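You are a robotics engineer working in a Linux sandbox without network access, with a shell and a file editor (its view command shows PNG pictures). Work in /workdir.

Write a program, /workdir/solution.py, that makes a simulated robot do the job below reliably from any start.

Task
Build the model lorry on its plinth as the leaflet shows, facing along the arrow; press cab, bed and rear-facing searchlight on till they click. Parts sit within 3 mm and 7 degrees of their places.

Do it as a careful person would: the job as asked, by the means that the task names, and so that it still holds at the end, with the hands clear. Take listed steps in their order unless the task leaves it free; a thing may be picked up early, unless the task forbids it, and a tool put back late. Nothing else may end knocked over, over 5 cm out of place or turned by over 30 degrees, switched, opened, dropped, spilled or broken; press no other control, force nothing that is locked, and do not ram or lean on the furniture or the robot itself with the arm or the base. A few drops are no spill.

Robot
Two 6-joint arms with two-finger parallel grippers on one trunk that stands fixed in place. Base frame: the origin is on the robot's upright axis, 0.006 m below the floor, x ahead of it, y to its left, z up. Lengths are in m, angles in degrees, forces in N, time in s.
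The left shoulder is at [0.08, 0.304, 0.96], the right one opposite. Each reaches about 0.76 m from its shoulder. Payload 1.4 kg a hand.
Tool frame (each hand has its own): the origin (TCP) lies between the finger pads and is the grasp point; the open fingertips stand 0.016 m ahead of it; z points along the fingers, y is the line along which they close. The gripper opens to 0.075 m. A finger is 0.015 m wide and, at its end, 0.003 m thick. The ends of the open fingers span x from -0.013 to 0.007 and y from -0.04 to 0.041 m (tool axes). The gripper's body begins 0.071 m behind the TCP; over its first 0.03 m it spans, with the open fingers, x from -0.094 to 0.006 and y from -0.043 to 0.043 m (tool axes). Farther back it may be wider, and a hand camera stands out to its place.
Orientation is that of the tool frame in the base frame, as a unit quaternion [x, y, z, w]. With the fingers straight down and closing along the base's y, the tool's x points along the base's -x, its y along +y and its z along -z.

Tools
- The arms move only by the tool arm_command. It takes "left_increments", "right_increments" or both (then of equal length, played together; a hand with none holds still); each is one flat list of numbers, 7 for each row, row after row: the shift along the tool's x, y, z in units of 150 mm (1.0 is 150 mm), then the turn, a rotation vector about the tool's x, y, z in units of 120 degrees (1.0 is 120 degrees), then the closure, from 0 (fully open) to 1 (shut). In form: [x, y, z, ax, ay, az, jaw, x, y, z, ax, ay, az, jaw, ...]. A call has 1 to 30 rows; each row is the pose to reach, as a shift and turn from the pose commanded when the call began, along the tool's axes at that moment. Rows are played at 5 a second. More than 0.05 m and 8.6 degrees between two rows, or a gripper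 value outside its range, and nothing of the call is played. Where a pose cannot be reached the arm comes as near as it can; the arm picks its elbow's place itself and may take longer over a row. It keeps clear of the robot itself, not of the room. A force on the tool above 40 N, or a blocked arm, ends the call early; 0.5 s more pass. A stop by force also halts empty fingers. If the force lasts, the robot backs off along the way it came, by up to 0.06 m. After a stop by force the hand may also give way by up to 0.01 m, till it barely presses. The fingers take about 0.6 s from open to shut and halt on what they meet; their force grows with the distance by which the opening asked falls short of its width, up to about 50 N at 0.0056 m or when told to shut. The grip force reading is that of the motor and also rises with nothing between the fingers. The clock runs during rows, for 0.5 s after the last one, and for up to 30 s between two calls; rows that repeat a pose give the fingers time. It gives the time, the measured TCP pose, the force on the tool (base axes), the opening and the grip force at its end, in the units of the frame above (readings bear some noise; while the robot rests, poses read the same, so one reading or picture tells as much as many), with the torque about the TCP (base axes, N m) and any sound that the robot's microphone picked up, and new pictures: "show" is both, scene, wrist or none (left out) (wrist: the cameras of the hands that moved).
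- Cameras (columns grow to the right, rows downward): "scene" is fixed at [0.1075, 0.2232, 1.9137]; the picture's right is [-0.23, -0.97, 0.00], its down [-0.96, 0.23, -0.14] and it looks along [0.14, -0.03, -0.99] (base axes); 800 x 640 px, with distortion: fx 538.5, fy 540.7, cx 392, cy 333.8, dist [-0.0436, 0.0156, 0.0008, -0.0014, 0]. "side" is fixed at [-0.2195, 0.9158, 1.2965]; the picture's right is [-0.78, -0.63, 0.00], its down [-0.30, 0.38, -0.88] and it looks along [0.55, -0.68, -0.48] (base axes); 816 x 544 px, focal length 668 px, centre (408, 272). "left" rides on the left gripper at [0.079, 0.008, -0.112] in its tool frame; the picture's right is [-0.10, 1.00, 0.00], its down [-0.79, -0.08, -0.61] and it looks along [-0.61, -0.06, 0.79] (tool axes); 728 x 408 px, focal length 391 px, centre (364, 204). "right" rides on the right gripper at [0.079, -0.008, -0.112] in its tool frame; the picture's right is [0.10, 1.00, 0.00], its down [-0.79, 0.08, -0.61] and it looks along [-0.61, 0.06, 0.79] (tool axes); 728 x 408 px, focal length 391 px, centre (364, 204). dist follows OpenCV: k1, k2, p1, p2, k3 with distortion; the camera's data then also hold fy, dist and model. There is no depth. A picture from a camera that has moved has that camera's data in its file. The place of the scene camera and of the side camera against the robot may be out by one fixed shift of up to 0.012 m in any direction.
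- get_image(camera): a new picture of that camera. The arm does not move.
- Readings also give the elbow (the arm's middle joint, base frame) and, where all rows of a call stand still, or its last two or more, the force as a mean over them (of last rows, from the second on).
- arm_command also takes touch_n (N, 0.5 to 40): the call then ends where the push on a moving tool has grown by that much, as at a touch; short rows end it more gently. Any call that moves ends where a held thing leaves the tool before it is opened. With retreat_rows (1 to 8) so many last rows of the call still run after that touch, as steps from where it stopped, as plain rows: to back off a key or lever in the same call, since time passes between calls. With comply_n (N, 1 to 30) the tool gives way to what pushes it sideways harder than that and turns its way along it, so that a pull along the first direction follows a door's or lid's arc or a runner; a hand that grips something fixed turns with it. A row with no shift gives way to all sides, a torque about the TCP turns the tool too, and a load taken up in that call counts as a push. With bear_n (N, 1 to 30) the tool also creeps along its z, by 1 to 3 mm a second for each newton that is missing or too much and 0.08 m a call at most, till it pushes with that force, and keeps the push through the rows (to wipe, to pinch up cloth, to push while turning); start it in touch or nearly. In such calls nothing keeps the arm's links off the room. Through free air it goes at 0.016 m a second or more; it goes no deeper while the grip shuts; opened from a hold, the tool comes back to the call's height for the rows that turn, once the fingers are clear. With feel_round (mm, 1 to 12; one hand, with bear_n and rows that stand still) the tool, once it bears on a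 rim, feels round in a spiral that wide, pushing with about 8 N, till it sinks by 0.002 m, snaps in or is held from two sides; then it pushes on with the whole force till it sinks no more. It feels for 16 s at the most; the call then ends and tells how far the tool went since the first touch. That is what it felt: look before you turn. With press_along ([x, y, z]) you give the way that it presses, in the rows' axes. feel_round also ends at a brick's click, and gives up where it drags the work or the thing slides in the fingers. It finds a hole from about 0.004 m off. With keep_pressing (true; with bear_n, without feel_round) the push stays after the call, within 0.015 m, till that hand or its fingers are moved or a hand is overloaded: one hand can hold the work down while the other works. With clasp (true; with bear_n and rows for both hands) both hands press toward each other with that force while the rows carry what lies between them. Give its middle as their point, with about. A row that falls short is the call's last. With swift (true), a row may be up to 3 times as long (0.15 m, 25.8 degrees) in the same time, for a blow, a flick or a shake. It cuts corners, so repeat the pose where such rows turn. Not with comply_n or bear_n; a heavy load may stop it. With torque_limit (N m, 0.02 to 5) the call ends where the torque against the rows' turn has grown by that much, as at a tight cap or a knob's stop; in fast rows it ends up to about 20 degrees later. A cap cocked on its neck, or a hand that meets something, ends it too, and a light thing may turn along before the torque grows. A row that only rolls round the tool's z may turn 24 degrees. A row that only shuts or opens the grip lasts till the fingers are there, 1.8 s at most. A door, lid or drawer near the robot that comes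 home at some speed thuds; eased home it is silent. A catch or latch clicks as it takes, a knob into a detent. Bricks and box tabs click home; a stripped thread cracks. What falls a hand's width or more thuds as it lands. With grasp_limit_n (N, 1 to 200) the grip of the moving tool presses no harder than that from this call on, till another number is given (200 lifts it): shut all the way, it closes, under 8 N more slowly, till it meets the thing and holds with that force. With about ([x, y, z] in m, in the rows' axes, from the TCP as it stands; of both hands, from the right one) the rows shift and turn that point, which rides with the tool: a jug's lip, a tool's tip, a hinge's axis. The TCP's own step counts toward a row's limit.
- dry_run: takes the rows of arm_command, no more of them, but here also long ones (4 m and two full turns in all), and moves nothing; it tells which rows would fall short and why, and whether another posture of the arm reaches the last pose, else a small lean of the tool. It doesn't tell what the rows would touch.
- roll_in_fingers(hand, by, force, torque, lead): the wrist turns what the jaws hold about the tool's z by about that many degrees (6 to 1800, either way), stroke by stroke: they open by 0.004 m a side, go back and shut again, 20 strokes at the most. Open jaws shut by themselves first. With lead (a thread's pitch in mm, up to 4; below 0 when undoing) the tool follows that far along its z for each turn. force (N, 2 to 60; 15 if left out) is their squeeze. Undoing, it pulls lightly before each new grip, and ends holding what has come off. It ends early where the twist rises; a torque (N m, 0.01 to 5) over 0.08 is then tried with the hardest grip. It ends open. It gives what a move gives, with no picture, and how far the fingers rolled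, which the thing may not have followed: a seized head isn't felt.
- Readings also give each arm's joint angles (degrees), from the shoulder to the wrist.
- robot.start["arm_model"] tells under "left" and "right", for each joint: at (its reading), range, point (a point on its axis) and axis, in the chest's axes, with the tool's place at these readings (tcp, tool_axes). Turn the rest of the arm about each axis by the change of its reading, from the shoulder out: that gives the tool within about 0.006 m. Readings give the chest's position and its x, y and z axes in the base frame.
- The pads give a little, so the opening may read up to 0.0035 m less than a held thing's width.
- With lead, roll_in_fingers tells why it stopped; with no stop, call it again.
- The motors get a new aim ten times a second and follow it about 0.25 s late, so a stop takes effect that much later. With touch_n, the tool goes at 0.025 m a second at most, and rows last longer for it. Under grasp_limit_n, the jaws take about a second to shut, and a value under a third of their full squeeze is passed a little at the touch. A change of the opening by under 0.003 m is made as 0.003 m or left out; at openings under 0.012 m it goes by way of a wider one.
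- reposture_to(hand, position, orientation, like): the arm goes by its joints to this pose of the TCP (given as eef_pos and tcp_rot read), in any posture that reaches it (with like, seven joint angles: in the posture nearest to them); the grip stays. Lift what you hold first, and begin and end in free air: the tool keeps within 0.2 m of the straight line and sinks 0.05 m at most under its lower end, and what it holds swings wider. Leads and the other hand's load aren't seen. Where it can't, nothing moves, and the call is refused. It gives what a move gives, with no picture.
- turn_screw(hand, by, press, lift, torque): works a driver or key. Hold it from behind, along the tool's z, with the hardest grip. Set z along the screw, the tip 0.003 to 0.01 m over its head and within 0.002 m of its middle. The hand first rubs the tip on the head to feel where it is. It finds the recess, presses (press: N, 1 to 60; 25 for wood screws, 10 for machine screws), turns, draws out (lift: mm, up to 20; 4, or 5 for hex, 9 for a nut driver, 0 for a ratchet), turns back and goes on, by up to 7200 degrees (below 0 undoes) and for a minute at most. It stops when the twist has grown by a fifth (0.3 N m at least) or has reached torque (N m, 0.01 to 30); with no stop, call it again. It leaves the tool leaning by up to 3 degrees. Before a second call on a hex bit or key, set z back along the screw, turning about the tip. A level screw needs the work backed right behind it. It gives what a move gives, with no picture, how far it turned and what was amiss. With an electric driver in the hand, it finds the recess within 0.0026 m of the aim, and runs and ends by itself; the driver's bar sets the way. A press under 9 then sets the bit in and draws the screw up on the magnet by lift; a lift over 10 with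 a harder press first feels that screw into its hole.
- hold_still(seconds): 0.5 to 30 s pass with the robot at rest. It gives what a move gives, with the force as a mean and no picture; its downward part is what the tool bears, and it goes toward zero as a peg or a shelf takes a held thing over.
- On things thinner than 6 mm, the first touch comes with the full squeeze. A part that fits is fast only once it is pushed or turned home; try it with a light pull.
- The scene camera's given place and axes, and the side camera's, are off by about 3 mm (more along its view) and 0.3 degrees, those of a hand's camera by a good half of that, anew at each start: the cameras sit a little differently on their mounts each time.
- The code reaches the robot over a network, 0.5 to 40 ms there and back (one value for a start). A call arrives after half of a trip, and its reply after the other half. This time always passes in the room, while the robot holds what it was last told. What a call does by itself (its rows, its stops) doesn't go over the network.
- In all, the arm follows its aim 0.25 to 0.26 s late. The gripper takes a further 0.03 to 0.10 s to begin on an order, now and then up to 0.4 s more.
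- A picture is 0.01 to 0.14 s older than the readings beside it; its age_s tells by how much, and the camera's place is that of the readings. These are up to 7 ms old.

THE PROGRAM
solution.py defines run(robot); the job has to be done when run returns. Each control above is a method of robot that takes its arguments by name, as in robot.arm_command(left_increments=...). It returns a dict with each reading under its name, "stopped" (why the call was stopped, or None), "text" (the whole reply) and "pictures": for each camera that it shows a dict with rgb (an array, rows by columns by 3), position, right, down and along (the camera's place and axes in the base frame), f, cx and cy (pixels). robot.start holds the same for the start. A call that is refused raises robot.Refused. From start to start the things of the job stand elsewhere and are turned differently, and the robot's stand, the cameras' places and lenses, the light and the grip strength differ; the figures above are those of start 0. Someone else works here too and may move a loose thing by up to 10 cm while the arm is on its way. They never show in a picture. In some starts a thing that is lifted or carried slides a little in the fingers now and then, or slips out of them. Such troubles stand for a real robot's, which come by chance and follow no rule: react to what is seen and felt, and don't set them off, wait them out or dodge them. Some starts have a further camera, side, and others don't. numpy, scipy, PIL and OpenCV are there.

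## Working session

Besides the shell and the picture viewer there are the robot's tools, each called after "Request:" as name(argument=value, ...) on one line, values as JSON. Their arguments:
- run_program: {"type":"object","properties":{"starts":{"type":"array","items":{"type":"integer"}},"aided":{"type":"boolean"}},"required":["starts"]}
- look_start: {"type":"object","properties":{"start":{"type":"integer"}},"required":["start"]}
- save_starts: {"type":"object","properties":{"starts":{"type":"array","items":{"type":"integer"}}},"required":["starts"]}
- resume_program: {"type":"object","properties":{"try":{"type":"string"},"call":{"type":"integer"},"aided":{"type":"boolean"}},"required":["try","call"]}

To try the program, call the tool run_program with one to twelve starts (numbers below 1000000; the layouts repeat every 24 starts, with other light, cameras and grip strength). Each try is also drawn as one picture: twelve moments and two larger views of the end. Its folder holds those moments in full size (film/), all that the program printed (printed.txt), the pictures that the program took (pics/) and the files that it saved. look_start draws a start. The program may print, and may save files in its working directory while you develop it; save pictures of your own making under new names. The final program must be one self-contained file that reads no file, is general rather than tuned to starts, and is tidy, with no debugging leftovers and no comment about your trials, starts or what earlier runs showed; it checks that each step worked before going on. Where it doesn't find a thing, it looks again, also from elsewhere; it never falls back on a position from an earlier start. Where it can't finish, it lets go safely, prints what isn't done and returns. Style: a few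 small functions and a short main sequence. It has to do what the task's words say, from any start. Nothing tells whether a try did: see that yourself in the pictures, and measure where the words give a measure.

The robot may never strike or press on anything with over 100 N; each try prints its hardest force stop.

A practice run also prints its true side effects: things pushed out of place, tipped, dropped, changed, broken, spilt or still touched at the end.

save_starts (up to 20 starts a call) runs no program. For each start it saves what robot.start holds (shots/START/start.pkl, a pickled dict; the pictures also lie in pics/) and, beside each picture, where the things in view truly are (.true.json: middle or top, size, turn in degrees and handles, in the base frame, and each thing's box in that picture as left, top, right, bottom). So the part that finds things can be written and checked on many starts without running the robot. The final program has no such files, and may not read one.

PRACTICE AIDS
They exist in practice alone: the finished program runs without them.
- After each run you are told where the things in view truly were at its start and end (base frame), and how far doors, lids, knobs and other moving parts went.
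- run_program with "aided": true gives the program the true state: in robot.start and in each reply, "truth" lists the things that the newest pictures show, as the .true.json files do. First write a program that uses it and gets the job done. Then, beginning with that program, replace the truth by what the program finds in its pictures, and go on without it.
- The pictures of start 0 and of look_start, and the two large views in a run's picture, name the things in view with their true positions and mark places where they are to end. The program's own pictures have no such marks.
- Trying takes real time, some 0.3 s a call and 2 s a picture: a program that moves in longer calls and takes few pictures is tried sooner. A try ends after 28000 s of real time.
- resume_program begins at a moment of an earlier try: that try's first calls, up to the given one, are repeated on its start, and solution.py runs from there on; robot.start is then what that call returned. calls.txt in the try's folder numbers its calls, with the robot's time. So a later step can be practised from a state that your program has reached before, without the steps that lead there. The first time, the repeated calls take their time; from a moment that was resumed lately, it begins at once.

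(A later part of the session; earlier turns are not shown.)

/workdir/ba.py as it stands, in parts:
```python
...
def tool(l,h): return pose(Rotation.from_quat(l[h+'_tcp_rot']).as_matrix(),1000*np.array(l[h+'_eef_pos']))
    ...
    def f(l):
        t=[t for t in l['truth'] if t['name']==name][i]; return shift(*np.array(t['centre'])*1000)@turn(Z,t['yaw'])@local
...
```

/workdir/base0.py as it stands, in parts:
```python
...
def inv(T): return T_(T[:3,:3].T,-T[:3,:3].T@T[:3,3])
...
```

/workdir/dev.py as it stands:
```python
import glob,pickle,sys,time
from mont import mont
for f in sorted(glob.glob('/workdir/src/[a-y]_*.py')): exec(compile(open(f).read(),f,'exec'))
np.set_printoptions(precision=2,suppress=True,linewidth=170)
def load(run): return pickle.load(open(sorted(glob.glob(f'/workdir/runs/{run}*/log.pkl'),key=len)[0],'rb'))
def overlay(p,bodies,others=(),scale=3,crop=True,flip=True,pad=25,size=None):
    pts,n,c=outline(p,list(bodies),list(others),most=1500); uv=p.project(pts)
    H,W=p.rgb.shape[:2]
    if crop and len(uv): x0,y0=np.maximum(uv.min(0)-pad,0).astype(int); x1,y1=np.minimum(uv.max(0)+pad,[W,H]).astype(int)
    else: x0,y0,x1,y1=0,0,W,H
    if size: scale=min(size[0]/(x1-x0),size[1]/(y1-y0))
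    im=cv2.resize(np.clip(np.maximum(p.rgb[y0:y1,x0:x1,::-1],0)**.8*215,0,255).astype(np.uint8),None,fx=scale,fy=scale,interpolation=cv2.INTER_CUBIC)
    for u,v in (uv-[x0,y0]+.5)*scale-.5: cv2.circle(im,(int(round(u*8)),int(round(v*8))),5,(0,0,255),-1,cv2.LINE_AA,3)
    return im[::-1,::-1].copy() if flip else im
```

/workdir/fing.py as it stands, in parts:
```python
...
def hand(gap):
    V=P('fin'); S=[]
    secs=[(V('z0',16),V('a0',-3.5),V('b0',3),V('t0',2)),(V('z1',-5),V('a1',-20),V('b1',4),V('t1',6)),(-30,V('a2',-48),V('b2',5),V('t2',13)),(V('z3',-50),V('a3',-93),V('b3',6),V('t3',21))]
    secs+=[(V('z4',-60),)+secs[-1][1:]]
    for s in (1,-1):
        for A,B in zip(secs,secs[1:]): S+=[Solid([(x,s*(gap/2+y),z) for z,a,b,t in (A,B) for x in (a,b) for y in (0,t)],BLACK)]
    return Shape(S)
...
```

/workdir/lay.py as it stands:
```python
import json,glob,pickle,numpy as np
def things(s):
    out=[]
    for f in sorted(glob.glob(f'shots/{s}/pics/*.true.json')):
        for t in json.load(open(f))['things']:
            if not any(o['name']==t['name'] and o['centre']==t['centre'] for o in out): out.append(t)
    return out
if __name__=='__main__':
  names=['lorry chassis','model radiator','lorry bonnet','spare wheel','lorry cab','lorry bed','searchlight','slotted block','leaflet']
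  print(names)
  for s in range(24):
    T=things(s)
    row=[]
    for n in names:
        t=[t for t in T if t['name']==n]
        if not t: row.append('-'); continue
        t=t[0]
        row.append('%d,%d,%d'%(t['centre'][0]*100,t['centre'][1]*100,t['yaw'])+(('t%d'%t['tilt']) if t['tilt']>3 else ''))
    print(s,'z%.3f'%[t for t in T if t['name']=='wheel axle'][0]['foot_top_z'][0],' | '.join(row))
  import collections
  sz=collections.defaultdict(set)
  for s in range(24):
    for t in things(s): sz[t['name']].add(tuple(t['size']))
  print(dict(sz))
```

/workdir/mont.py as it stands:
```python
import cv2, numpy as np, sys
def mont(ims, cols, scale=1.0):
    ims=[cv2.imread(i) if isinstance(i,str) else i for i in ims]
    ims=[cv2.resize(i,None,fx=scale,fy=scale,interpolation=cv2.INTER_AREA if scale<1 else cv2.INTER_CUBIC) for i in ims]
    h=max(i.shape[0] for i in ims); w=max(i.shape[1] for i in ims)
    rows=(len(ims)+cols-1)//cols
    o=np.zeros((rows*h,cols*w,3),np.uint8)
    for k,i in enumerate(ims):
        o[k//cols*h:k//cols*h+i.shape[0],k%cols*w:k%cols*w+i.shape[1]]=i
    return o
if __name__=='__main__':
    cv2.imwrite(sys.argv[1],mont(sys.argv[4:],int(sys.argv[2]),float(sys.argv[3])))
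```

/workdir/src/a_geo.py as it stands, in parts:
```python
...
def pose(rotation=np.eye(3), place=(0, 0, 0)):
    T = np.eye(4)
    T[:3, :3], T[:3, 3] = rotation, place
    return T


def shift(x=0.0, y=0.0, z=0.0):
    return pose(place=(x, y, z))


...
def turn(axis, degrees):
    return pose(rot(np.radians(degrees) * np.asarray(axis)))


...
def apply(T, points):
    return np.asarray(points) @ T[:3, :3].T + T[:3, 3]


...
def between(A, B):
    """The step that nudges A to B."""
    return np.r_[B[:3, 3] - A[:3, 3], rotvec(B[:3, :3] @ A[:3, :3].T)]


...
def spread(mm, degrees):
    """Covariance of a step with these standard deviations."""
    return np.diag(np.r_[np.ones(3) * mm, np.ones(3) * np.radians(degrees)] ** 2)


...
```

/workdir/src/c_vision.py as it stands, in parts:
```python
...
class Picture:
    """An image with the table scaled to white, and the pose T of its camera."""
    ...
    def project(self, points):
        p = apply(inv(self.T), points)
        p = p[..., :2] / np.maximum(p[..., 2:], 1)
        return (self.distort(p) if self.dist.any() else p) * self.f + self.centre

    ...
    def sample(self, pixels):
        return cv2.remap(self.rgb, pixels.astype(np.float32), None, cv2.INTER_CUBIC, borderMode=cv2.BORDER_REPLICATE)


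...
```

View /workdir/start0/pics/000_scene.png

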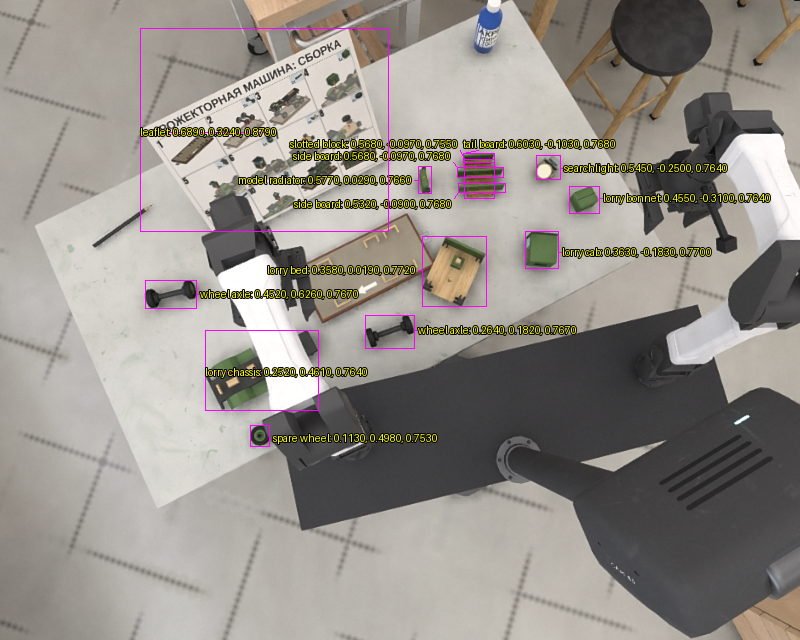

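View /workdir/start0/pics/000_side.png

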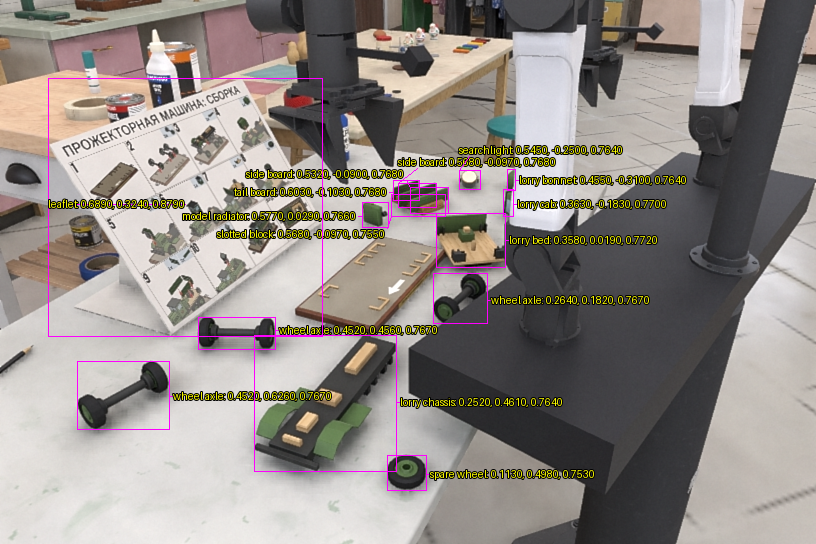

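```bash
cd /workdir && ls v runs/003_start0 runs/003_start0/pics runs/005_start1 runs/005_start1/pics; python3 -c "
import pickle
s=pickle.load(open('shots/0/start.pkl','rb'))
print(s.keys()); print(s['arm_model']); print(s['text'][:1500])
print({k:(v if k!='rgb' else v.shape) for k,v in s['pictures']['left'].items()})
"; cat shots/0/pics/000_scene.true.json | head -c 2500
```

```text
runs/003_start0:
calls.txt
film
film.png
log.pkl
pics
printed.txt
solution.py

runs/003_start0/pics:
000_left.json
000_left.png
000_right.json
000_right.png
000_scene.json
000_scene.png
000_side.json
000_side.png
002_left.json
002_left.png
005_left.json
005_left.png
007_left.json
007_left.png
009_left.json
009_left.png
012_left.json
012_left.png
014_left.json
014_left.png
016_left.json
016_left.png

runs/005_start1:
calls.txt
film
film.png
log.pkl
pics
printed.txt
solution.py

runs/005_start1/pics:
000_left.json
000_left.png
000_right.json
000_right.png
000_scene.json
000_scene.png
000_side.json
000_side.png
002_scene.json
002_scene.png
006_right.json
006_right.png
009_right.json
009_right.png
012_right.json
012_right.png
016_right.json
016_right.png
019_right.json
019_right.png
023_right.json
023_right.png
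026_right.json
026_right.png
030_right.json
030_right.png
033_right.json
033_right.png
036_right.json
036_right.png
040_right.json
040_right.png
043_right.json
043_right.png
047_right.json
047_right.png
050_right.json
050_right.png
053_right.json
053_right.png
057_right.json
057_right.png
060_right.json
060_right.png
064_right.json
064_right.png
067_right.json
067_right.png
070_right.json
070_right.png
074_right.json
074_right.png
081_left.json
081_left.png
084_left.json
084_left.png
087_left.json
087_left.png
091_left.json
091_left.png
094_left.json
094_left.png
098_left.json
098_left.png
101_left.json
101_left.png
105_left.json
105_left.png
108_left.json
108_left.png
111_left.json
111_left.png
115_left.json
115_left.png
118_left.json
118_left.png
122_left.json
122_left.png
125_left.json
125_left.png
129_left.json
129_left.png
132_left.json
132_left.png

v:
a.png
b.png
dict_keys(['stopped', 'text', 'time', 'left_eef_pos', 'left_tcp_rot', 'left_wrist_force', 'left_torque', 'left_finger_gap', 'left_grip_force', 'left_joint angles', 'left_elbow', 'right_eef_pos', 'right_tcp_rot', 'right_wrist_force', 'right_torque', 'right_finger_gap', 'right_grip_force', 'right_joint angles', 'right_elbow', 'chest position', 'chest axes', 'pictures', 'arm_model'])
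{'left': {'at': [-12.52, 1.45, 0.0, 92.41, 86.02, 90.52, -13.29], 'range': [[-148.0, 173.0], [-88.0, 118.0], [0.0, 0.0], [2.0, 175.0], [-88.0, 88.0], [2.0, 178.0], [-118.0, 118.0]], 'point': [[0.06, 0.3, -0.0409], [0.0795, 0.3043, 0.0], [0.0795, 0.3043, 0.0], [0.086, 0.3058, 0.2639], [0.3286, 0.3596, 0.3073], [0.3673, 0.3682, 0.2334], [0.3288, 0.36, 0.198]], 'axis': [[0.0, 0.0, -1.0], [-0.2168, 0.9762, 0.0], [0.0, 0.0, 0.0], [-0.2168, 0.9762, 0.0], [-0.2168, 0.9762, 0.0], [0.9762, 0.2168, 0.0021], [-0.0001, -0.0093, 1.0]], 'slides': [False, False, False, False, False, False, False], 'tcp': [0.2848, 0.3618, 0.067], 'tool_axes': [[-0.9999, 0.0134, 0.0], [0.0134, 0.9999, 0.0093], [0.0001, 0.0093, -1.0]]}, 'right': {'at': [-12.32, 7.74, 0.0, 101.12, 72.27, 90.27, -11.72], 'range': [[-148.0, 173.0], [-88.0, 118.0], [0.0, 0.0], [2.0, 175.0], [-88.0, 88.0], [2.0, 178.0], [-118.0, 118.0]], 'point': [[0.06, -0.3, -0.0409], [0.0795, -0.3042, 0.0], [0.0795, -0.3042, 0.0], [0.1143, -0.3118, 0.2616], [0.3598, -0.3655, 0.2392], [0.3969, -0.3736, 0.1644], [0.3576, -0.3652, 0.1299]], 'axis': [[0.0, 0.0, 1.0], [0.2134, 0.977, 0.0], [0.0, 0.0, 0.0], [0.2134, 0.977, 0.0], [0.2134, 0.977, 0.0], [-0.9768, 0.2134, 0.0198], [-0.0203, -0.0003, -0.9998]], 'slides': [False, False, False, False, False, False, False], 'tcp': [0.311, -0.3648, -0.0002], 'tool_axes': [[-0.9997, 0.0105, 0.0203], [0.0105, 0.9999, -0.0005], [-0.0203, -0.0003, -0.9998]]}}
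time: 0.0
left_eef_pos: [0.2849, 0.3619, 1.027]
left_tcp_rot: [0.007, 1.0, 0.004, 0.0]
left_wrist_force: [0.1, 1.0, -0.7]
left_torque: [0.01, -0.03, -0.05]
left_finger_gap: 0.0749
left_grip_force: 0.1
left_joint angles: [-12.5, 1.4, 0.0, 92.4, 86.0, 90.5, -13.3]
left_elbow: [0.086, 0.3059, 1.224]
right_eef_pos: [0.3111, -0.3648, 0.96]
right_tcp_rot: [0.005, 1.0, 0.0, -0.01]
right_wrist_force: [0.5, -0.4, 0.6]
right_torque: [-0.03, -0.03, 0.01]
right_finger_gap: 0.0749
right_grip_force: 0.0
right_joint angles: [-12.3, 7.7, 0.0, 101.1, 72.3, 90.3, -11.7]
right_elbow: [0.114, -0.3121, 1.2221]
chest position: [-0.0001, 0.0, 0.9599]
chest axes: [[1.0, 0.0, 0.0], [0.0, 1.0, 0.0], [0.0, 0.0, 1.0]]
{'position': array([0.2052, 0.3695, 1.1389]), 'right': array([0.1105, 0.9938, 0.0097]), 'down': array([ 0.7861, -0.0933,  0.6111]), 'along': array([ 0.6083, -0.0599, -0.7915]), 'f': 390.8, 'cx': 364.0, 'cy': 204.0, 'age_s': 0.041, 'rgb': (408, 728, 3)}
{"time_s": 0.0, "things": [{"name": "wheel axle", "centre": [0.264, 0.182, 0.767], "size": [0.042, 0.098, 0.042], "yaw": 6.0, "tilt": 0, "foot_top_z": [0.746, 0.788], "box": [365, 315, 414, 348]}, {"name": "wheel axle", "centre": [0.452, 0.456, 0.767], "size": [0.042, 0.098, 0.042], "yaw": 127.0, "tilt": 0, "foot_top_z": [0.746, 0.788]}, {"name": "wheel axle", "centre": [0.452, 0.626, 0.767], "size": [0.042, 0.098, 0.042], "yaw": 0.0, "tilt": 0, "foot_top_z": [0.746, 0.788], "box": [145, 280, 196, 308]}, {"name": "lorry chassis", "centre": [0.252, 0.461, 0.764], "size": [0.236, 0.1, 0.035], "yaw": -75.0, "tilt": 0, "foot_top_z": [0.746, 0.781], "box": [205, 330, 318, 410]}, {"name": "model radiator", "centre": [0.577, 0.029, 0.766], "size": [0.017, 0.062, 0.04], "yaw": 88.0, "tilt": 0, "foot_top_z": [0.746, 0.786], "box": [418, 166, 431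, 193]}, {"name": "lorry bonnet", "centre": [0.455, -0.31, 0.764], "size": [0.047, 0.04, 0.036], "yaw": 100.0, "tilt": 0, "foot_top_z": [0.746, 0.782], "box": [569, 186, 599, 213]}, {"name": "spare wheel", "centre": [0.113, 0.498, 0.753], "size": [0.042, 0.042, 0.014], "yaw": -135.0, "tilt": 0, "foot_top_z": [0.746, 0.76], "box": [250, 425, 269, 446]}, {"name": "side board", "centre": [0.532, -0.09, 0.768], "size": [0.1, 0.005, 0.028], "yaw": -100.0, "tilt": 0, "foot_top_z": [0.754, 0.782], "box": [458, 183, 505, 192]}, {"name": "side board", "centre": [0.568, -0.097, 0.768], "size": [0.1, 0.005, 0.028], "yaw": -100.0, "tilt": 0, "foot_top_z": [0.754, 0.782], "box": [457, 167, 503, 177]}, {"name": "tail board", "centre": [0.603, -0.103, 0.768], "size": [0.067, 0.005, 0.028], "yaw": -100.0, "tilt": 0, "foot_top_z": [0.754, 0.782], "box": [463, 153, 494, 162]}, {"name": "lorry cab", "centre": [0.363, -0.183, 0.77], "size": [0.051, 0.059, 0.066], "yaw": 162.0, "tilt": 86, "foot_top_z": [0.742, 0.798], "box": [525, 231, 558, 268]}, {"name": "lorry bed", "centre": [0.358, 0.019, 0.772], "size": [0.119, 0.094, 0.05], "yaw": 142.0, "tilt": 2, "foot_top_z": [0.746, 0.799], "box": [422, 236, 486, 306]}, {"name": "searchlight", "centre": [0.545, -0.25, 0.764], "size": [0.038, 0.042, 0.059], "yaw": -56.0, "tilt": 82, "foot_top_z": [0.741, 0.787], "box": [536, 155, 560, 179]}, {"name": "slotted block", "centre": [0.568, -0.097, 0.755], "size": [0.06, 0.1, 0.017], "yaw": -100.0, "tilt": 0, "foot_top_z": [0.746, 0.763], "box": [464, 159, 494, 198]}, {"name": "leaflet", "centre": [0.689, 0.324, 0.879], "size": [0.42, 0.193, 0.265], "yaw": 
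```

```bash
cd /workdir && python3 lay.py | cut -c1-200 | head -26 && python3 mont.py v/a.png 4 0.5 $(for s in 1 2 3 5 7 9 11 13 16 18 20 22; do echo shots/$s/pics/000_scene.png; done) && python3 -c "
import cv2
from mont import mont
ims=[cv2.imread(f'runs/003_start0/pics/{n:03d}_left.png')[::-1,::-1] for n in (7,9,12,14)]
cv2.imwrite('v/b.png',mont(ims,2,1.0))"
```

```text
['lorry chassis', 'model radiator', 'lorry bonnet', 'spare wheel', 'lorry cab', 'lorry bed', 'searchlight', 'slotted block', 'leaflet']
0 z0.746 25,46,-75 | 57,2,88 | 45,-31,100 | 11,49,-135 | 36,-18,162t86 | 35,1,142 | 54,-25,-56t82 | 56,-9,-100 | 68,32,-75
1 z0.737 24,32,-75 | 21,-3,108 | 32,-6,-103 | 51,5,174 | 39,-29,-6t86 | 25,-23,69 | 41,-39,-76t82 | 55,-28,-89 | -
2 z0.740 32,32,-84 | 45,-30,28 | 37,-34,-14 | 58,27,75 | 58,-44,123t86 | 35,-6,75 | 34,-24,135t82 | 56,-25,-75 | -
3 z0.740 32,32,86 | 46,-17,-79 | 36,13,-122 | 49,48,117 | 39,-29,-85t86 | 32,-12,92 | 65,-22,-21t82 | - | -
4 z0.737 53,34,-84 | 41,-48,94 | 63,-17,-136 | 48,12,-151 | 52,-47,157t86 | 39,-26,-65 | 29,-41,-113t82 | 54,-34,-90 | -
5 z0.731 36,23,-94 | 35,-50,-179 | 24,-48,-147 | 37,0,-132 | 36,-33,134t86 | 31,-19,-99 | 55,-26,66t82 | 47,-41,-77 | -
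6 z0.743 25,35,-84 | 45,-36,50 | 37,-39,-178 | 33,4,66 | 42,-25,99t86 | 30,-26,31 | 57,-27,13t82 | - | 71,15,-76
7 z0.748 47,34,-93 | 62,-20,166 | 74,-28,70 | 39,0,-178 | 46,-45,-174t86 | 35,-38,94 | 45,-8,-8t82 | 56,-32,-79 | -
8 z0.736 36,30,-93 | 54,-9,102 | 27,-10,35 | 31,7,2 | 20,-42,90t86 | 29,-27,10 | 51,-37,-150t82 | 46,-23,-82 | -
9 z0.736 41,40,-92 | 39,-5,-119 | 30,-4,-39 | 64,9,30 | 35,-37,-82t86 | 34,-17,86 | 49,-20,-15t87 | 58,-30,-71 | -
10 z0.731 23,40,-82 | 44,-19,-77 | 37,8,86 | 23,11,-53 | 44,-9,18t86 | 31,-9,132 | 47,-27,-147t82 | - | 74,16,-76
11 z0.735 27,14,80 | 52,-14,51 | 33,-36,-93 | 53,19,-65 | 29,-21,-157t86 | 26,-6,-169 | 39,-13,-154t85 | 42,-29,-111 | 68,4,-92
12 z0.730 35,7,-99 | 29,-52,84 | 73,-31,96 | 61,6,-104 | 49,-47,-40t86 | 30,-30,100 | 51,-33,-90t82 | - | -
13 z0.745 30,33,-83 | 59,-3,-32 | 34,7,-141 | 34,17,50 | 69,-29,83t86 | 37,-11,19 | 44,-39,-155t82 | 50,-25,-87 | -
14 z0.739 29,35,-92 | 44,-35,157 | 61,-22,-2 | 51,-2,-51 | 32,-19,83t86 | 32,12,175 | 31,-8,74t82 | 53,-12,-101 | 67,26,-98
15 z0.732 28,30,-114 | 25,-56,29 | 47,-30,-13 | 25,10,53 | 22,-37,-38t86 | 27,-14,70 | 31,-26,-70t86 | 39,-43,-111 | -
16 z0.732 33,27,-81 | 53,-17,163 | 40,-15,-92 | 36,11,170 | 37,-40,-145t86 | 33,0,22 | 55,-42,-132t82 | 56,-31,-111 | -
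17 z0.734 35,40,-100 | 25,-36,-162 | 42,-37,146 | 35,3,-109 | 23,-21,157t86 | 26,-7,0 | 34,-36,6t82 | 40,-22,-76 | 73,-2,-106
18 z0.737 42,11,75 | 56,-17,-52 | 29,1,-81 | 63,2,-151 | 34,-34,52t86 | 30,-20,148 | 29,-5,91t82 | 55,-30,-104 | -
19 z0.746 46,26,-119 | 56,-32,-94 | 27,-55,-22 | 36,-7,84 | 47,-57,-120t86 | 36,-41,32 | 37,-24,-5t82 | 51,-43,-125 | -
20 z0.740 20,32,-49 | 49,-51,102 | 36,-46,164 | 43,-24,-3 | 36,-13,21t86 | 41,-34,9 | 53,-20,-83t82 | 55,-31,-106 | 73,-5,-79
21 z0.741 42,41,67 | 35,0,62 | 34,12,58 | 41,6,-93 | 54,-42,-29t86 | 40,-23,121 | 31,-37,118t82 | - | -
22 z0.737 43,24,-113 | 44,-26,-56 | 28,-23,159 | 42,0,-159 | 36,-46,136t86 | 35,-12,-98 | 26,-45,6t82 | 56,-25,-136 | -
23 z0.741 28,31,-98 | 57,-55,106 | 48,-25,-64 | 27,-6,-125 | 35,-36,101t86 | 35,-18,-79 | 47,-36,-25t82 | 59,-29,-79 | 69,9,-76
{'wheel axle': {(0.042, 0.098, 0.042)}, 'lorry chassis': {(0.236, 0.1, 0.035)}, 'model radiator': {(0.017, 0.062, 0.04)}, 'lorry bonnet': {(0.047, 0.04, 0.036)}, 'spare wheel': {(0.042, 0.042, 0.014)}
```

View /workdir/v/a.png

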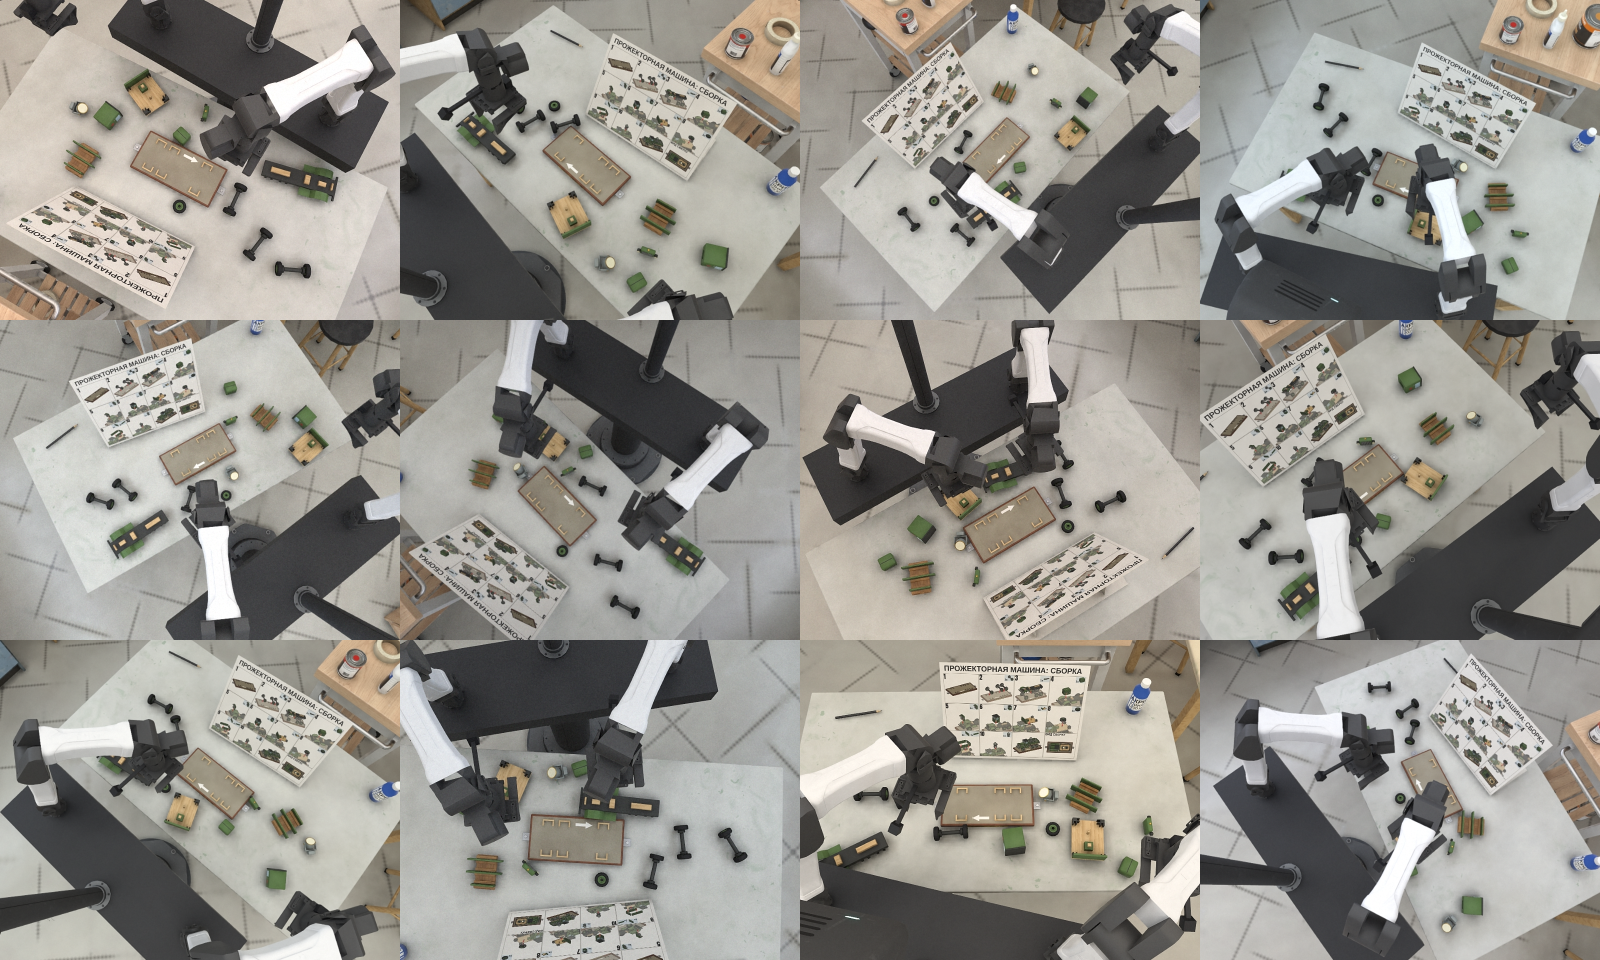

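View /workdir/v/b.png

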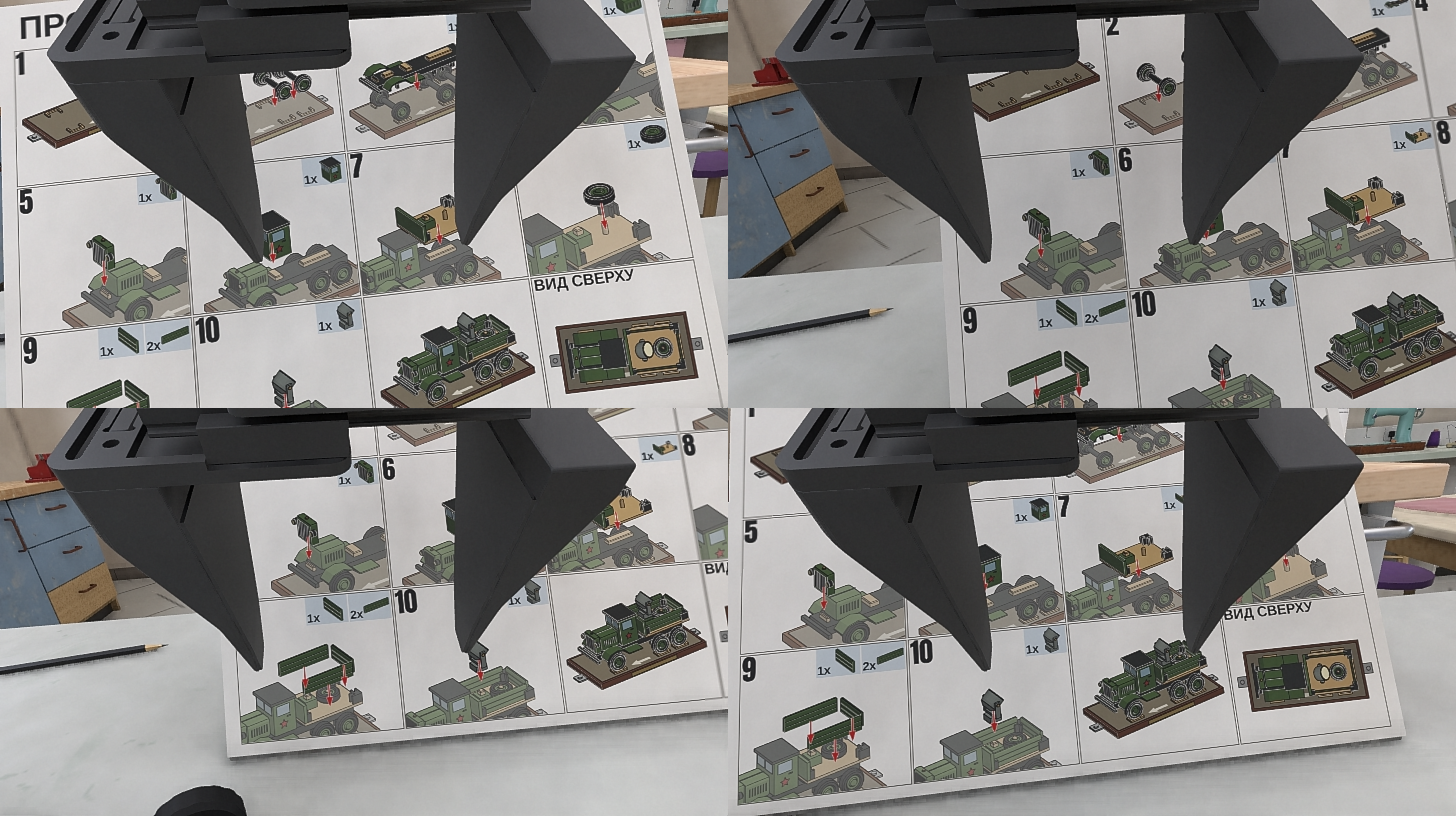

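```bash
cd /workdir
cat > k0.py <<'E'
from dev import *
from scipy.optimize import least_squares
L=[l for r in ('005_start1','005_start2','005_start9','004_start0') for l in load(r)]
for l in L: l.pop('pictures',None)
L+=[{k:v for k,v in pickle.load(open(f'shots/{s}/start.pkl','rb')).items() if k!='pictures'} for s in range(24)]
print({tuple(l['chest position']) for l in L}, {str(l['chest axes']) for l in L})
D=[]
for l in L[::2]:
  for h,s in(('left',-1),('right',1)):
    a=(np.array(l[h+'_joint angles'])[[0,1,3,4,5,6]]-[0,0,0,0,90,0])*[s,1,1,1,s,s]
    D.append((s,a,pose(Rotation.from_quat(l[h+'_tcp_rot']).as_matrix(),1000*np.array(l[h+'_eef_pos'])),1000*np.array(l[h+'_elbow'])))
def res(x):
    R=[]
    for s,a,T,e in D:
        E=shift(x[0],-s*x[1],x[2])@turn(Z,a[0])@shift(x[3])@turn(Y,a[1])@shift(x[12],0,x[4])
        F=E@turn(Y,a[2])@shift(x[5],0,x[6])@turn(Y,a[3]+x[13])@shift(x[10],s*x[11],x[7])@turn(X,a[4]+s*x[14])@turn(Z,a[5]+s*x[15])@shift(x[8],x[16],x[9])
        R.append(np.r_[between(F,T)*[1,1,1,57.3,57.3,57.3],e-E[:3,3]])
    return np.array(R)
x0=np.array([60,300,960,20,264,-60,245,74,44,166.4,0,0,0,0,0,0,0.])
print(res(x0).std(0),res(x0).mean(0))
x=least_squares(lambda x:res(x).ravel(),x0).x; np.set_printoptions(precision=3); print(x,res(x).std(0))
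E
python3 k0.py
```

```text
{(-0.0001, 0.0002, 0.9601), (-0.0001, 0.0, 0.9599), (0.0002, -0.0001, 0.9601), (0.0001, -0.0001, 0.9598), (-0.0002, -0.0001, 0.9599), (-0.0, 0.0003, 0.96), (0.0001, -0.0, 0.96), (-0.0, -0.0, 0.9598), (0.0002, 0.0001, 0.9601), (0.0, 0.0001, 0.96), (0.0, -0.0002, 0.96), (0.0, -0.0003, 0.96), (0.0001, -0.0001, 0.96), (0.0, -0.0001, 0.9602), (-0.0002, -0.0001, 0.9601), (-0.0001, 0.0, 0.96), (0.0001, -0.0001, 0.9599), (-0.0, -0.0001, 0.9601), (-0.0001, 0.0001, 0.9599), (0.0, 0.0, 0.96)} {'[[1.0, 0.0002, 0.0], [-0.0002, 1.0, 0.0], [0.0, 0.0, 1.0]]', '[[1.0, 0.0001, 0.0], [-0.0001, 1.0, 0.0], [0.0, 0.0, 1.0]]', '[[1.0, 0.0, 0.0001], [0.0, 1.0, -0.0001], [-0.0001, 0.0001, 1.0]]', '[[1.0, 0.0, 0.0], [0.0, 1.0, -0.0001], [0.0, 0.0001, 1.0]]', '[[1.0, -0.0004, 0.0], [0.0004, 1.0, 0.0], [0.0, 0.0, 1.0]]', '[[1.0, -0.0001, 0.0], [0.0001, 1.0, 0.0], [0.0, 0.0, 1.0]]', '[[1.0, 0.0, 0.0], [0.0, 1.0, 0.0], [0.0, 0.0, 1.0]]', '[[1.0, -0.0003, 0.0], [0.0003, 1.0, 0.0], [0.0, 0.0, 1.0]]', '[[1.0, 0.0003, 0.0], [-0.0003, 1.0, 0.0], [0.0, 0.0, 1.0]]', '[[1.0, 0.0, 0.0001], [0.0, 1.0, -0.0005], [-0.0001, 0.0005, 1.0]]', '[[1.0, 0.0, -0.0001], [0.0, 1.0, 0.0], [0.0001, 0.0, 1.0]]', '[[1.0, -0.0002, 0.0], [0.0002, 1.0, 0.0], [0.0, 0.0, 1.0]]', '[[1.0, -0.0005, 0.0], [0.0005, 1.0, 0.0], [0.0, 0.0, 1.0]]'}
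[0.22 0.19 0.2  0.05 0.06 0.05 0.29 0.33 0.29] [ 0.01 -0.06  0.16 -0.   -0.02  0.01 -0.02  0.01  0.02]
[ 60.057 300.043 960.012  19.825 264.037 -60.206 245.034  74.017  44.006 166.414   0.106   0.033   0.068  -0.011  -0.014   0.008  -0.072] [0.213 0.184 0.192 0.055 0.063 0.05  0.29  0.319 0.287]
```

```bash
cd /workdir && cat > lf.py <<'E'
from dev import *
from lay import things
ims=[]
for s in (0,6,10,11,14,17,20,23):
    st=pickle.load(open(f'shots/{s}/start.pkl','rb')); p=Picture(st['pictures']['scene'])
    t=[t for t in things(s) if t['name']=='leaflet'][0]
    T=shift(t['centre'][0]*1000,t['centre'][1]*1000,t['foot_top_z'][0]*1000)@turn(Z,t['yaw']+90)@shift(-88,0,0)@turn(Y,-61.3)
    u,v=np.meshgrid(np.arange(240,-240,-1.),np.arange(340,-30,-1.))
    im=p.sample(p.project(apply(T,np.stack([v,u,0*u],-1))))
    ims.append(np.clip(im[...,::-1]*200,0,255).astype(np.uint8))
    print(t)
cv2.imwrite('v/a.png',mont(ims,4,.8))
E
python3 lf.py
```

```text
{'name': 'leaflet', 'centre': [0.689, 0.324, 0.879], 'size': [0.42, 0.193, 0.265], 'yaw': -75.0, 'tilt': 0, 'foot_top_z': [0.746, 1.012], 'box': [271, 234, 488, 394]}
{'name': 'leaflet', 'centre': [0.719, 0.158, 0.876], 'size': [0.42, 0.193, 0.265], 'yaw': -76.0, 'tilt': 0, 'foot_top_z': [0.743, 1.008], 'box': [264, 254, 479, 381]}
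{'name': 'leaflet', 'centre': [0.74, 0.167, 0.864], 'size': [0.42, 0.193, 0.265], 'yaw': -76.0, 'tilt': 0, 'foot_top_z': [0.731, 0.997], 'box': [263, 279, 477, 384]}
{'name': 'leaflet', 'centre': [0.686, 0.047, 0.868], 'size': [0.42, 0.193, 0.265], 'yaw': -92.0, 'tilt': 0, 'foot_top_z': [0.735, 1.001], 'box': [113, 275, 464, 408]}
{'name': 'leaflet', 'centre': [0.676, 0.265, 0.872], 'size': [0.42, 0.193, 0.265], 'yaw': -98.0, 'tilt': 0, 'foot_top_z': [0.739, 1.005], 'box': [268, 256, 483, 386]}
{'name': 'leaflet', 'centre': [0.731, -0.029, 0.867], 'size': [0.42, 0.193, 0.265], 'yaw': -106.0, 'tilt': 0, 'foot_top_z': [0.734, 1.0], 'box': [0, 293, 389, 408]}
{'name': 'leaflet', 'centre': [0.731, -0.05, 0.872], 'size': [0.42, 0.193, 0.265], 'yaw': -79.0, 'tilt': 0, 'foot_top_z': [0.74, 1.005], 'box': [130, 253, 452, 408]}
{'name': 'leaflet', 'centre': [0.691, 0.091, 0.874], 'size': [0.42, 0.193, 0.265], 'yaw': -76.0, 'tilt': 0, 'foot_top_z': [0.741, 1.007], 'box': [134, 203, 492, 408]}
```

View /workdir/v/a.png

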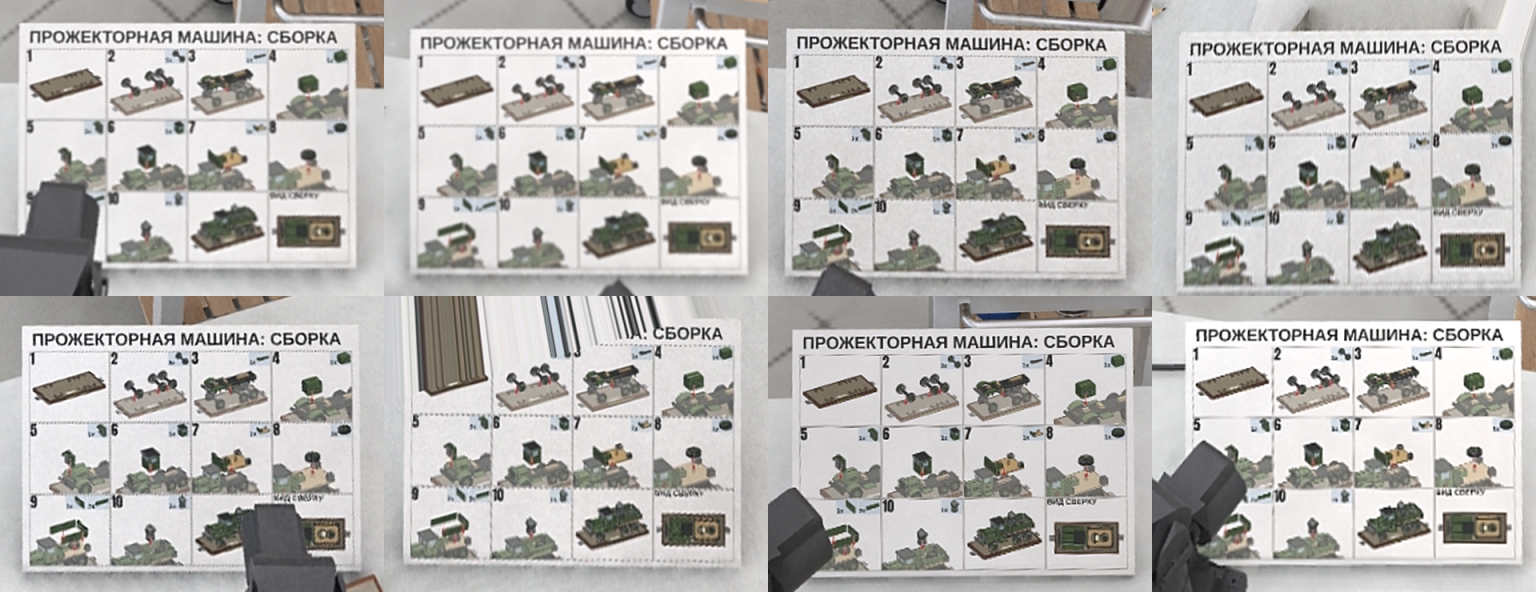

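```bash
cd /workdir && python3 -c "
import pickle,numpy as np
np.set_printoptions(precision=2,suppress=True,linewidth=170)
o=pickle.load(open('runs/008_start16/fr.pkl','rb'))
for tag in ('zero','tiny','small1','small4','tiny4','big'):
    P=np.array([x[-1] for x in o if x[0]==tag])*1000
    print(tag,(P[2:]-P[:-2]).std(0)/1.41); print((P[:14]-P[0]).T)
"
cat >> k0.py <<'E'
R=res(x0); print(R[:-24].std(0), R[-24:].std(0))
L=[l for l in load('005_start1') if l.get('pictures') and 'right' in l['pictures']]
M=[inv(pose(Rotation.from_quat(l['right_tcp_rot']).as_matrix(),1000*np.array(l['right_eef_pos'])))@Picture(l['pictures']['right']).T for l in L]
print(np.std([between(M[0],m)*[1,1,1,57.3,57.3,57.3] for m in M],0)); print(M[0])
E
python3 k0.py | tail -7
```

```text
zero [0.   0.   0.02]
[[0. 0. 0. 0. 0. 0. 0. 0. 0. 0. 0. 0. 0. 0.]
 [0. 0. 0. 0. 0. 0. 0. 0. 0. 0. 0. 0. 0. 0.]
 [0. 0. 0. 0. 0. 0. 0. 0. 0. 0. 0. 0. 0. 0.]]
tiny [0.02 0.   0.  ]
[[0.  0.  0.1 0.1 0.1 0.1 0.1 0.1 0.1 0.1 0.1 0.1 0.1 0.1]
 [0.  0.  0.  0.  0.  0.  0.  0.  0.  0.  0.  0.  0.  0. ]
 [0.  0.  0.  0.  0.  0.  0.  0.  0.  0.  0.  0.  0.  0. ]]
small1 [0.1  0.26 0.06]
[[ 0.   0.   0.  -0.1 -0.2 -0.3 -0.4 -0.2 -0.1  0.1 -0.1 -0.1 -0.1  0. ]
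 [ 0.  -0.4 -0.5 -0.2  0.1 -0.4 -0.4 -0.4 -0.2 -0.4  0.   0.1  0.3  0.1]
 [ 0.   0.   0.   0.   0.   0.1  0.   0.3  0.2  0.2  0.2  0.3  0.2  0.3]]
small4 [0.07 0.14 0.04]
[[ 0.   0.1  0.1  0.   0.   0.2  0.1  0.   0.   0.   0.1  0.1  0.   0.1]
 [ 0.  -0.4 -0.4 -0.3 -0.4 -0.5 -0.2 -0.2  0.   0.  -0.2 -0.1  0.1 -0.4]
 [ 0.   0.1  0.   0.1  0.   0.1  0.1  0.2  0.1  0.1  0.   0.1  0.1  0.1]]
tiny4 [0.16 0.09 0.23]
[[ 0.  -0.2 -0.3 -0.5 -0.5  0.   0.2  0.3  0.4  0.4  0.5  0.5  0.5  0.5]
 [ 0.  -0.1  0.  -0.1 -0.1  0.1  0.2  0.   0.2  0.1  0.2  0.1  0.1  0.1]
 [ 0.   0.1  0.  -0.1 -0.2  1.   0.9  0.9  0.9  1.   0.9  1.   0.9  1. ]]
big [1.03 0.35 0.75]
[[ 0.  21.3 -1.6 21.2 -1.7 21.9 -0.4 21.  -1.5 21.8  0.  18.4 -0.4 21.4]
 [ 0.   8.2 -0.4  8.4 -0.4  8.6  0.   8.1 -0.2  8.3  0.1  7.2 -0.1  8. ]
 [ 0.  15.7 -1.1 15.9 -1.2 16.2 -0.3 16.1 -0.4 16.7  0.9 14.1  0.3 16.8]]
[ 60.057 300.043 960.012  19.825 264.037 -60.206 245.034  74.017  44.006 166.414   0.106   0.033   0.068  -0.011  -0.014   0.008  -0.072] [0.213 0.184 0.192 0.055 0.063 0.05  0.29  0.319 0.287]
[0.219 0.187 0.202 0.053 0.065 0.052 0.283 0.328 0.286] [0.194 0.19  0.17  0.045 0.055 0.051 0.339 0.349 0.3  ]
[0.184 0.256 0.208 0.063 0.062 0.056]
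[[   0.096   -0.787   -0.61    78.715]
 [   0.995    0.076    0.058   -7.493]
 [   0.001   -0.613    0.79  -112.94 ]
 [   0.       0.       0.       1.   ]]
```

```bash
cd /workdir && cat > k1.py <<'E'
from fing import *
E={'left':[],'right':[]}
for s in range(0,24):
    st=pickle.load(open(f'shots/{s}/start.pkl','rb'))
    for h in E:
        p=Picture(st['pictures'][h]); T=tool(st,h); f=Fit(p,[(hand(75),np.eye(4))],T,spread(2,.2),[],(14,10,4))
        M=inv(T)@p.T; M2=inv(f.T)@p.T; k=np.array([1,1,1,57.3,57.3,57.3])
        E[h].append(np.r_[between(np.eye(4),M)*k,between(np.eye(4),M2)*k,between(M,M2)[:3],p.f[0],f.score])
for h in E: print(np.mean(E[h],0)); print(np.std(E[h],0))
E
python3 k1.py; python3 -c "
from dev import *
L=[l for l in load('005_start9') if l.get('pictures')]
print([(l['tag'],list(l['pictures'])[0][0],round(l['left_finger_gap']*1000)) for l in L])
ims=[list(l['pictures'].values())[0]['rgb'][::-1,::-1,::-1] for l in L if l['tag'] in('grip','jaw')]
ims=[(255*(i/255.)**.6).astype(np.uint8) for i in ims]
cv2.imwrite('v/a.png',mont(ims[:12],3,.7))"
```

```text
[  79.58    7.81 -111.67  -28.45  -31.36   91.77   76.66    7.65 -111.61  -28.42  -31.33   91.76   -2.93   -0.16    0.07  390.8     0.32]
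[0.17 0.18 0.14 0.08 0.08 0.06 1.64 1.14 2.6  0.09 0.09 0.1  1.64 1.15 2.55 0.   0.04]
[  78.75   -7.96 -112.9   -30.6   -27.7    81.12   76.02   -7.48 -113.88  -30.59  -27.67   81.12   -2.73    0.48   -0.98  390.8     0.32]
[0.18 0.16 0.17 0.06 0.06 0.06 1.54 0.97 2.13 0.06 0.06 0.09 1.51 0.97 2.07 0.   0.05]
[('chassis', 'l', 75), ('chassis', 'l', 75), ('chassis', 'l', 75), ('grip', 'r', 75), ('grip', 'r', 75), ('grip', 'r', 0), ('grip', 'r', 75), ('grip', 'r', 75), ('grip', 'r', 0), ('grip', 'r', 75), ('grip', 'r', 75), ('jaw', 'l', 75), ('jaw', 'l', 56), ('jaw', 'l', 38), ('jaw', 'l', 19), ('jaw', 'l', 0)]
```

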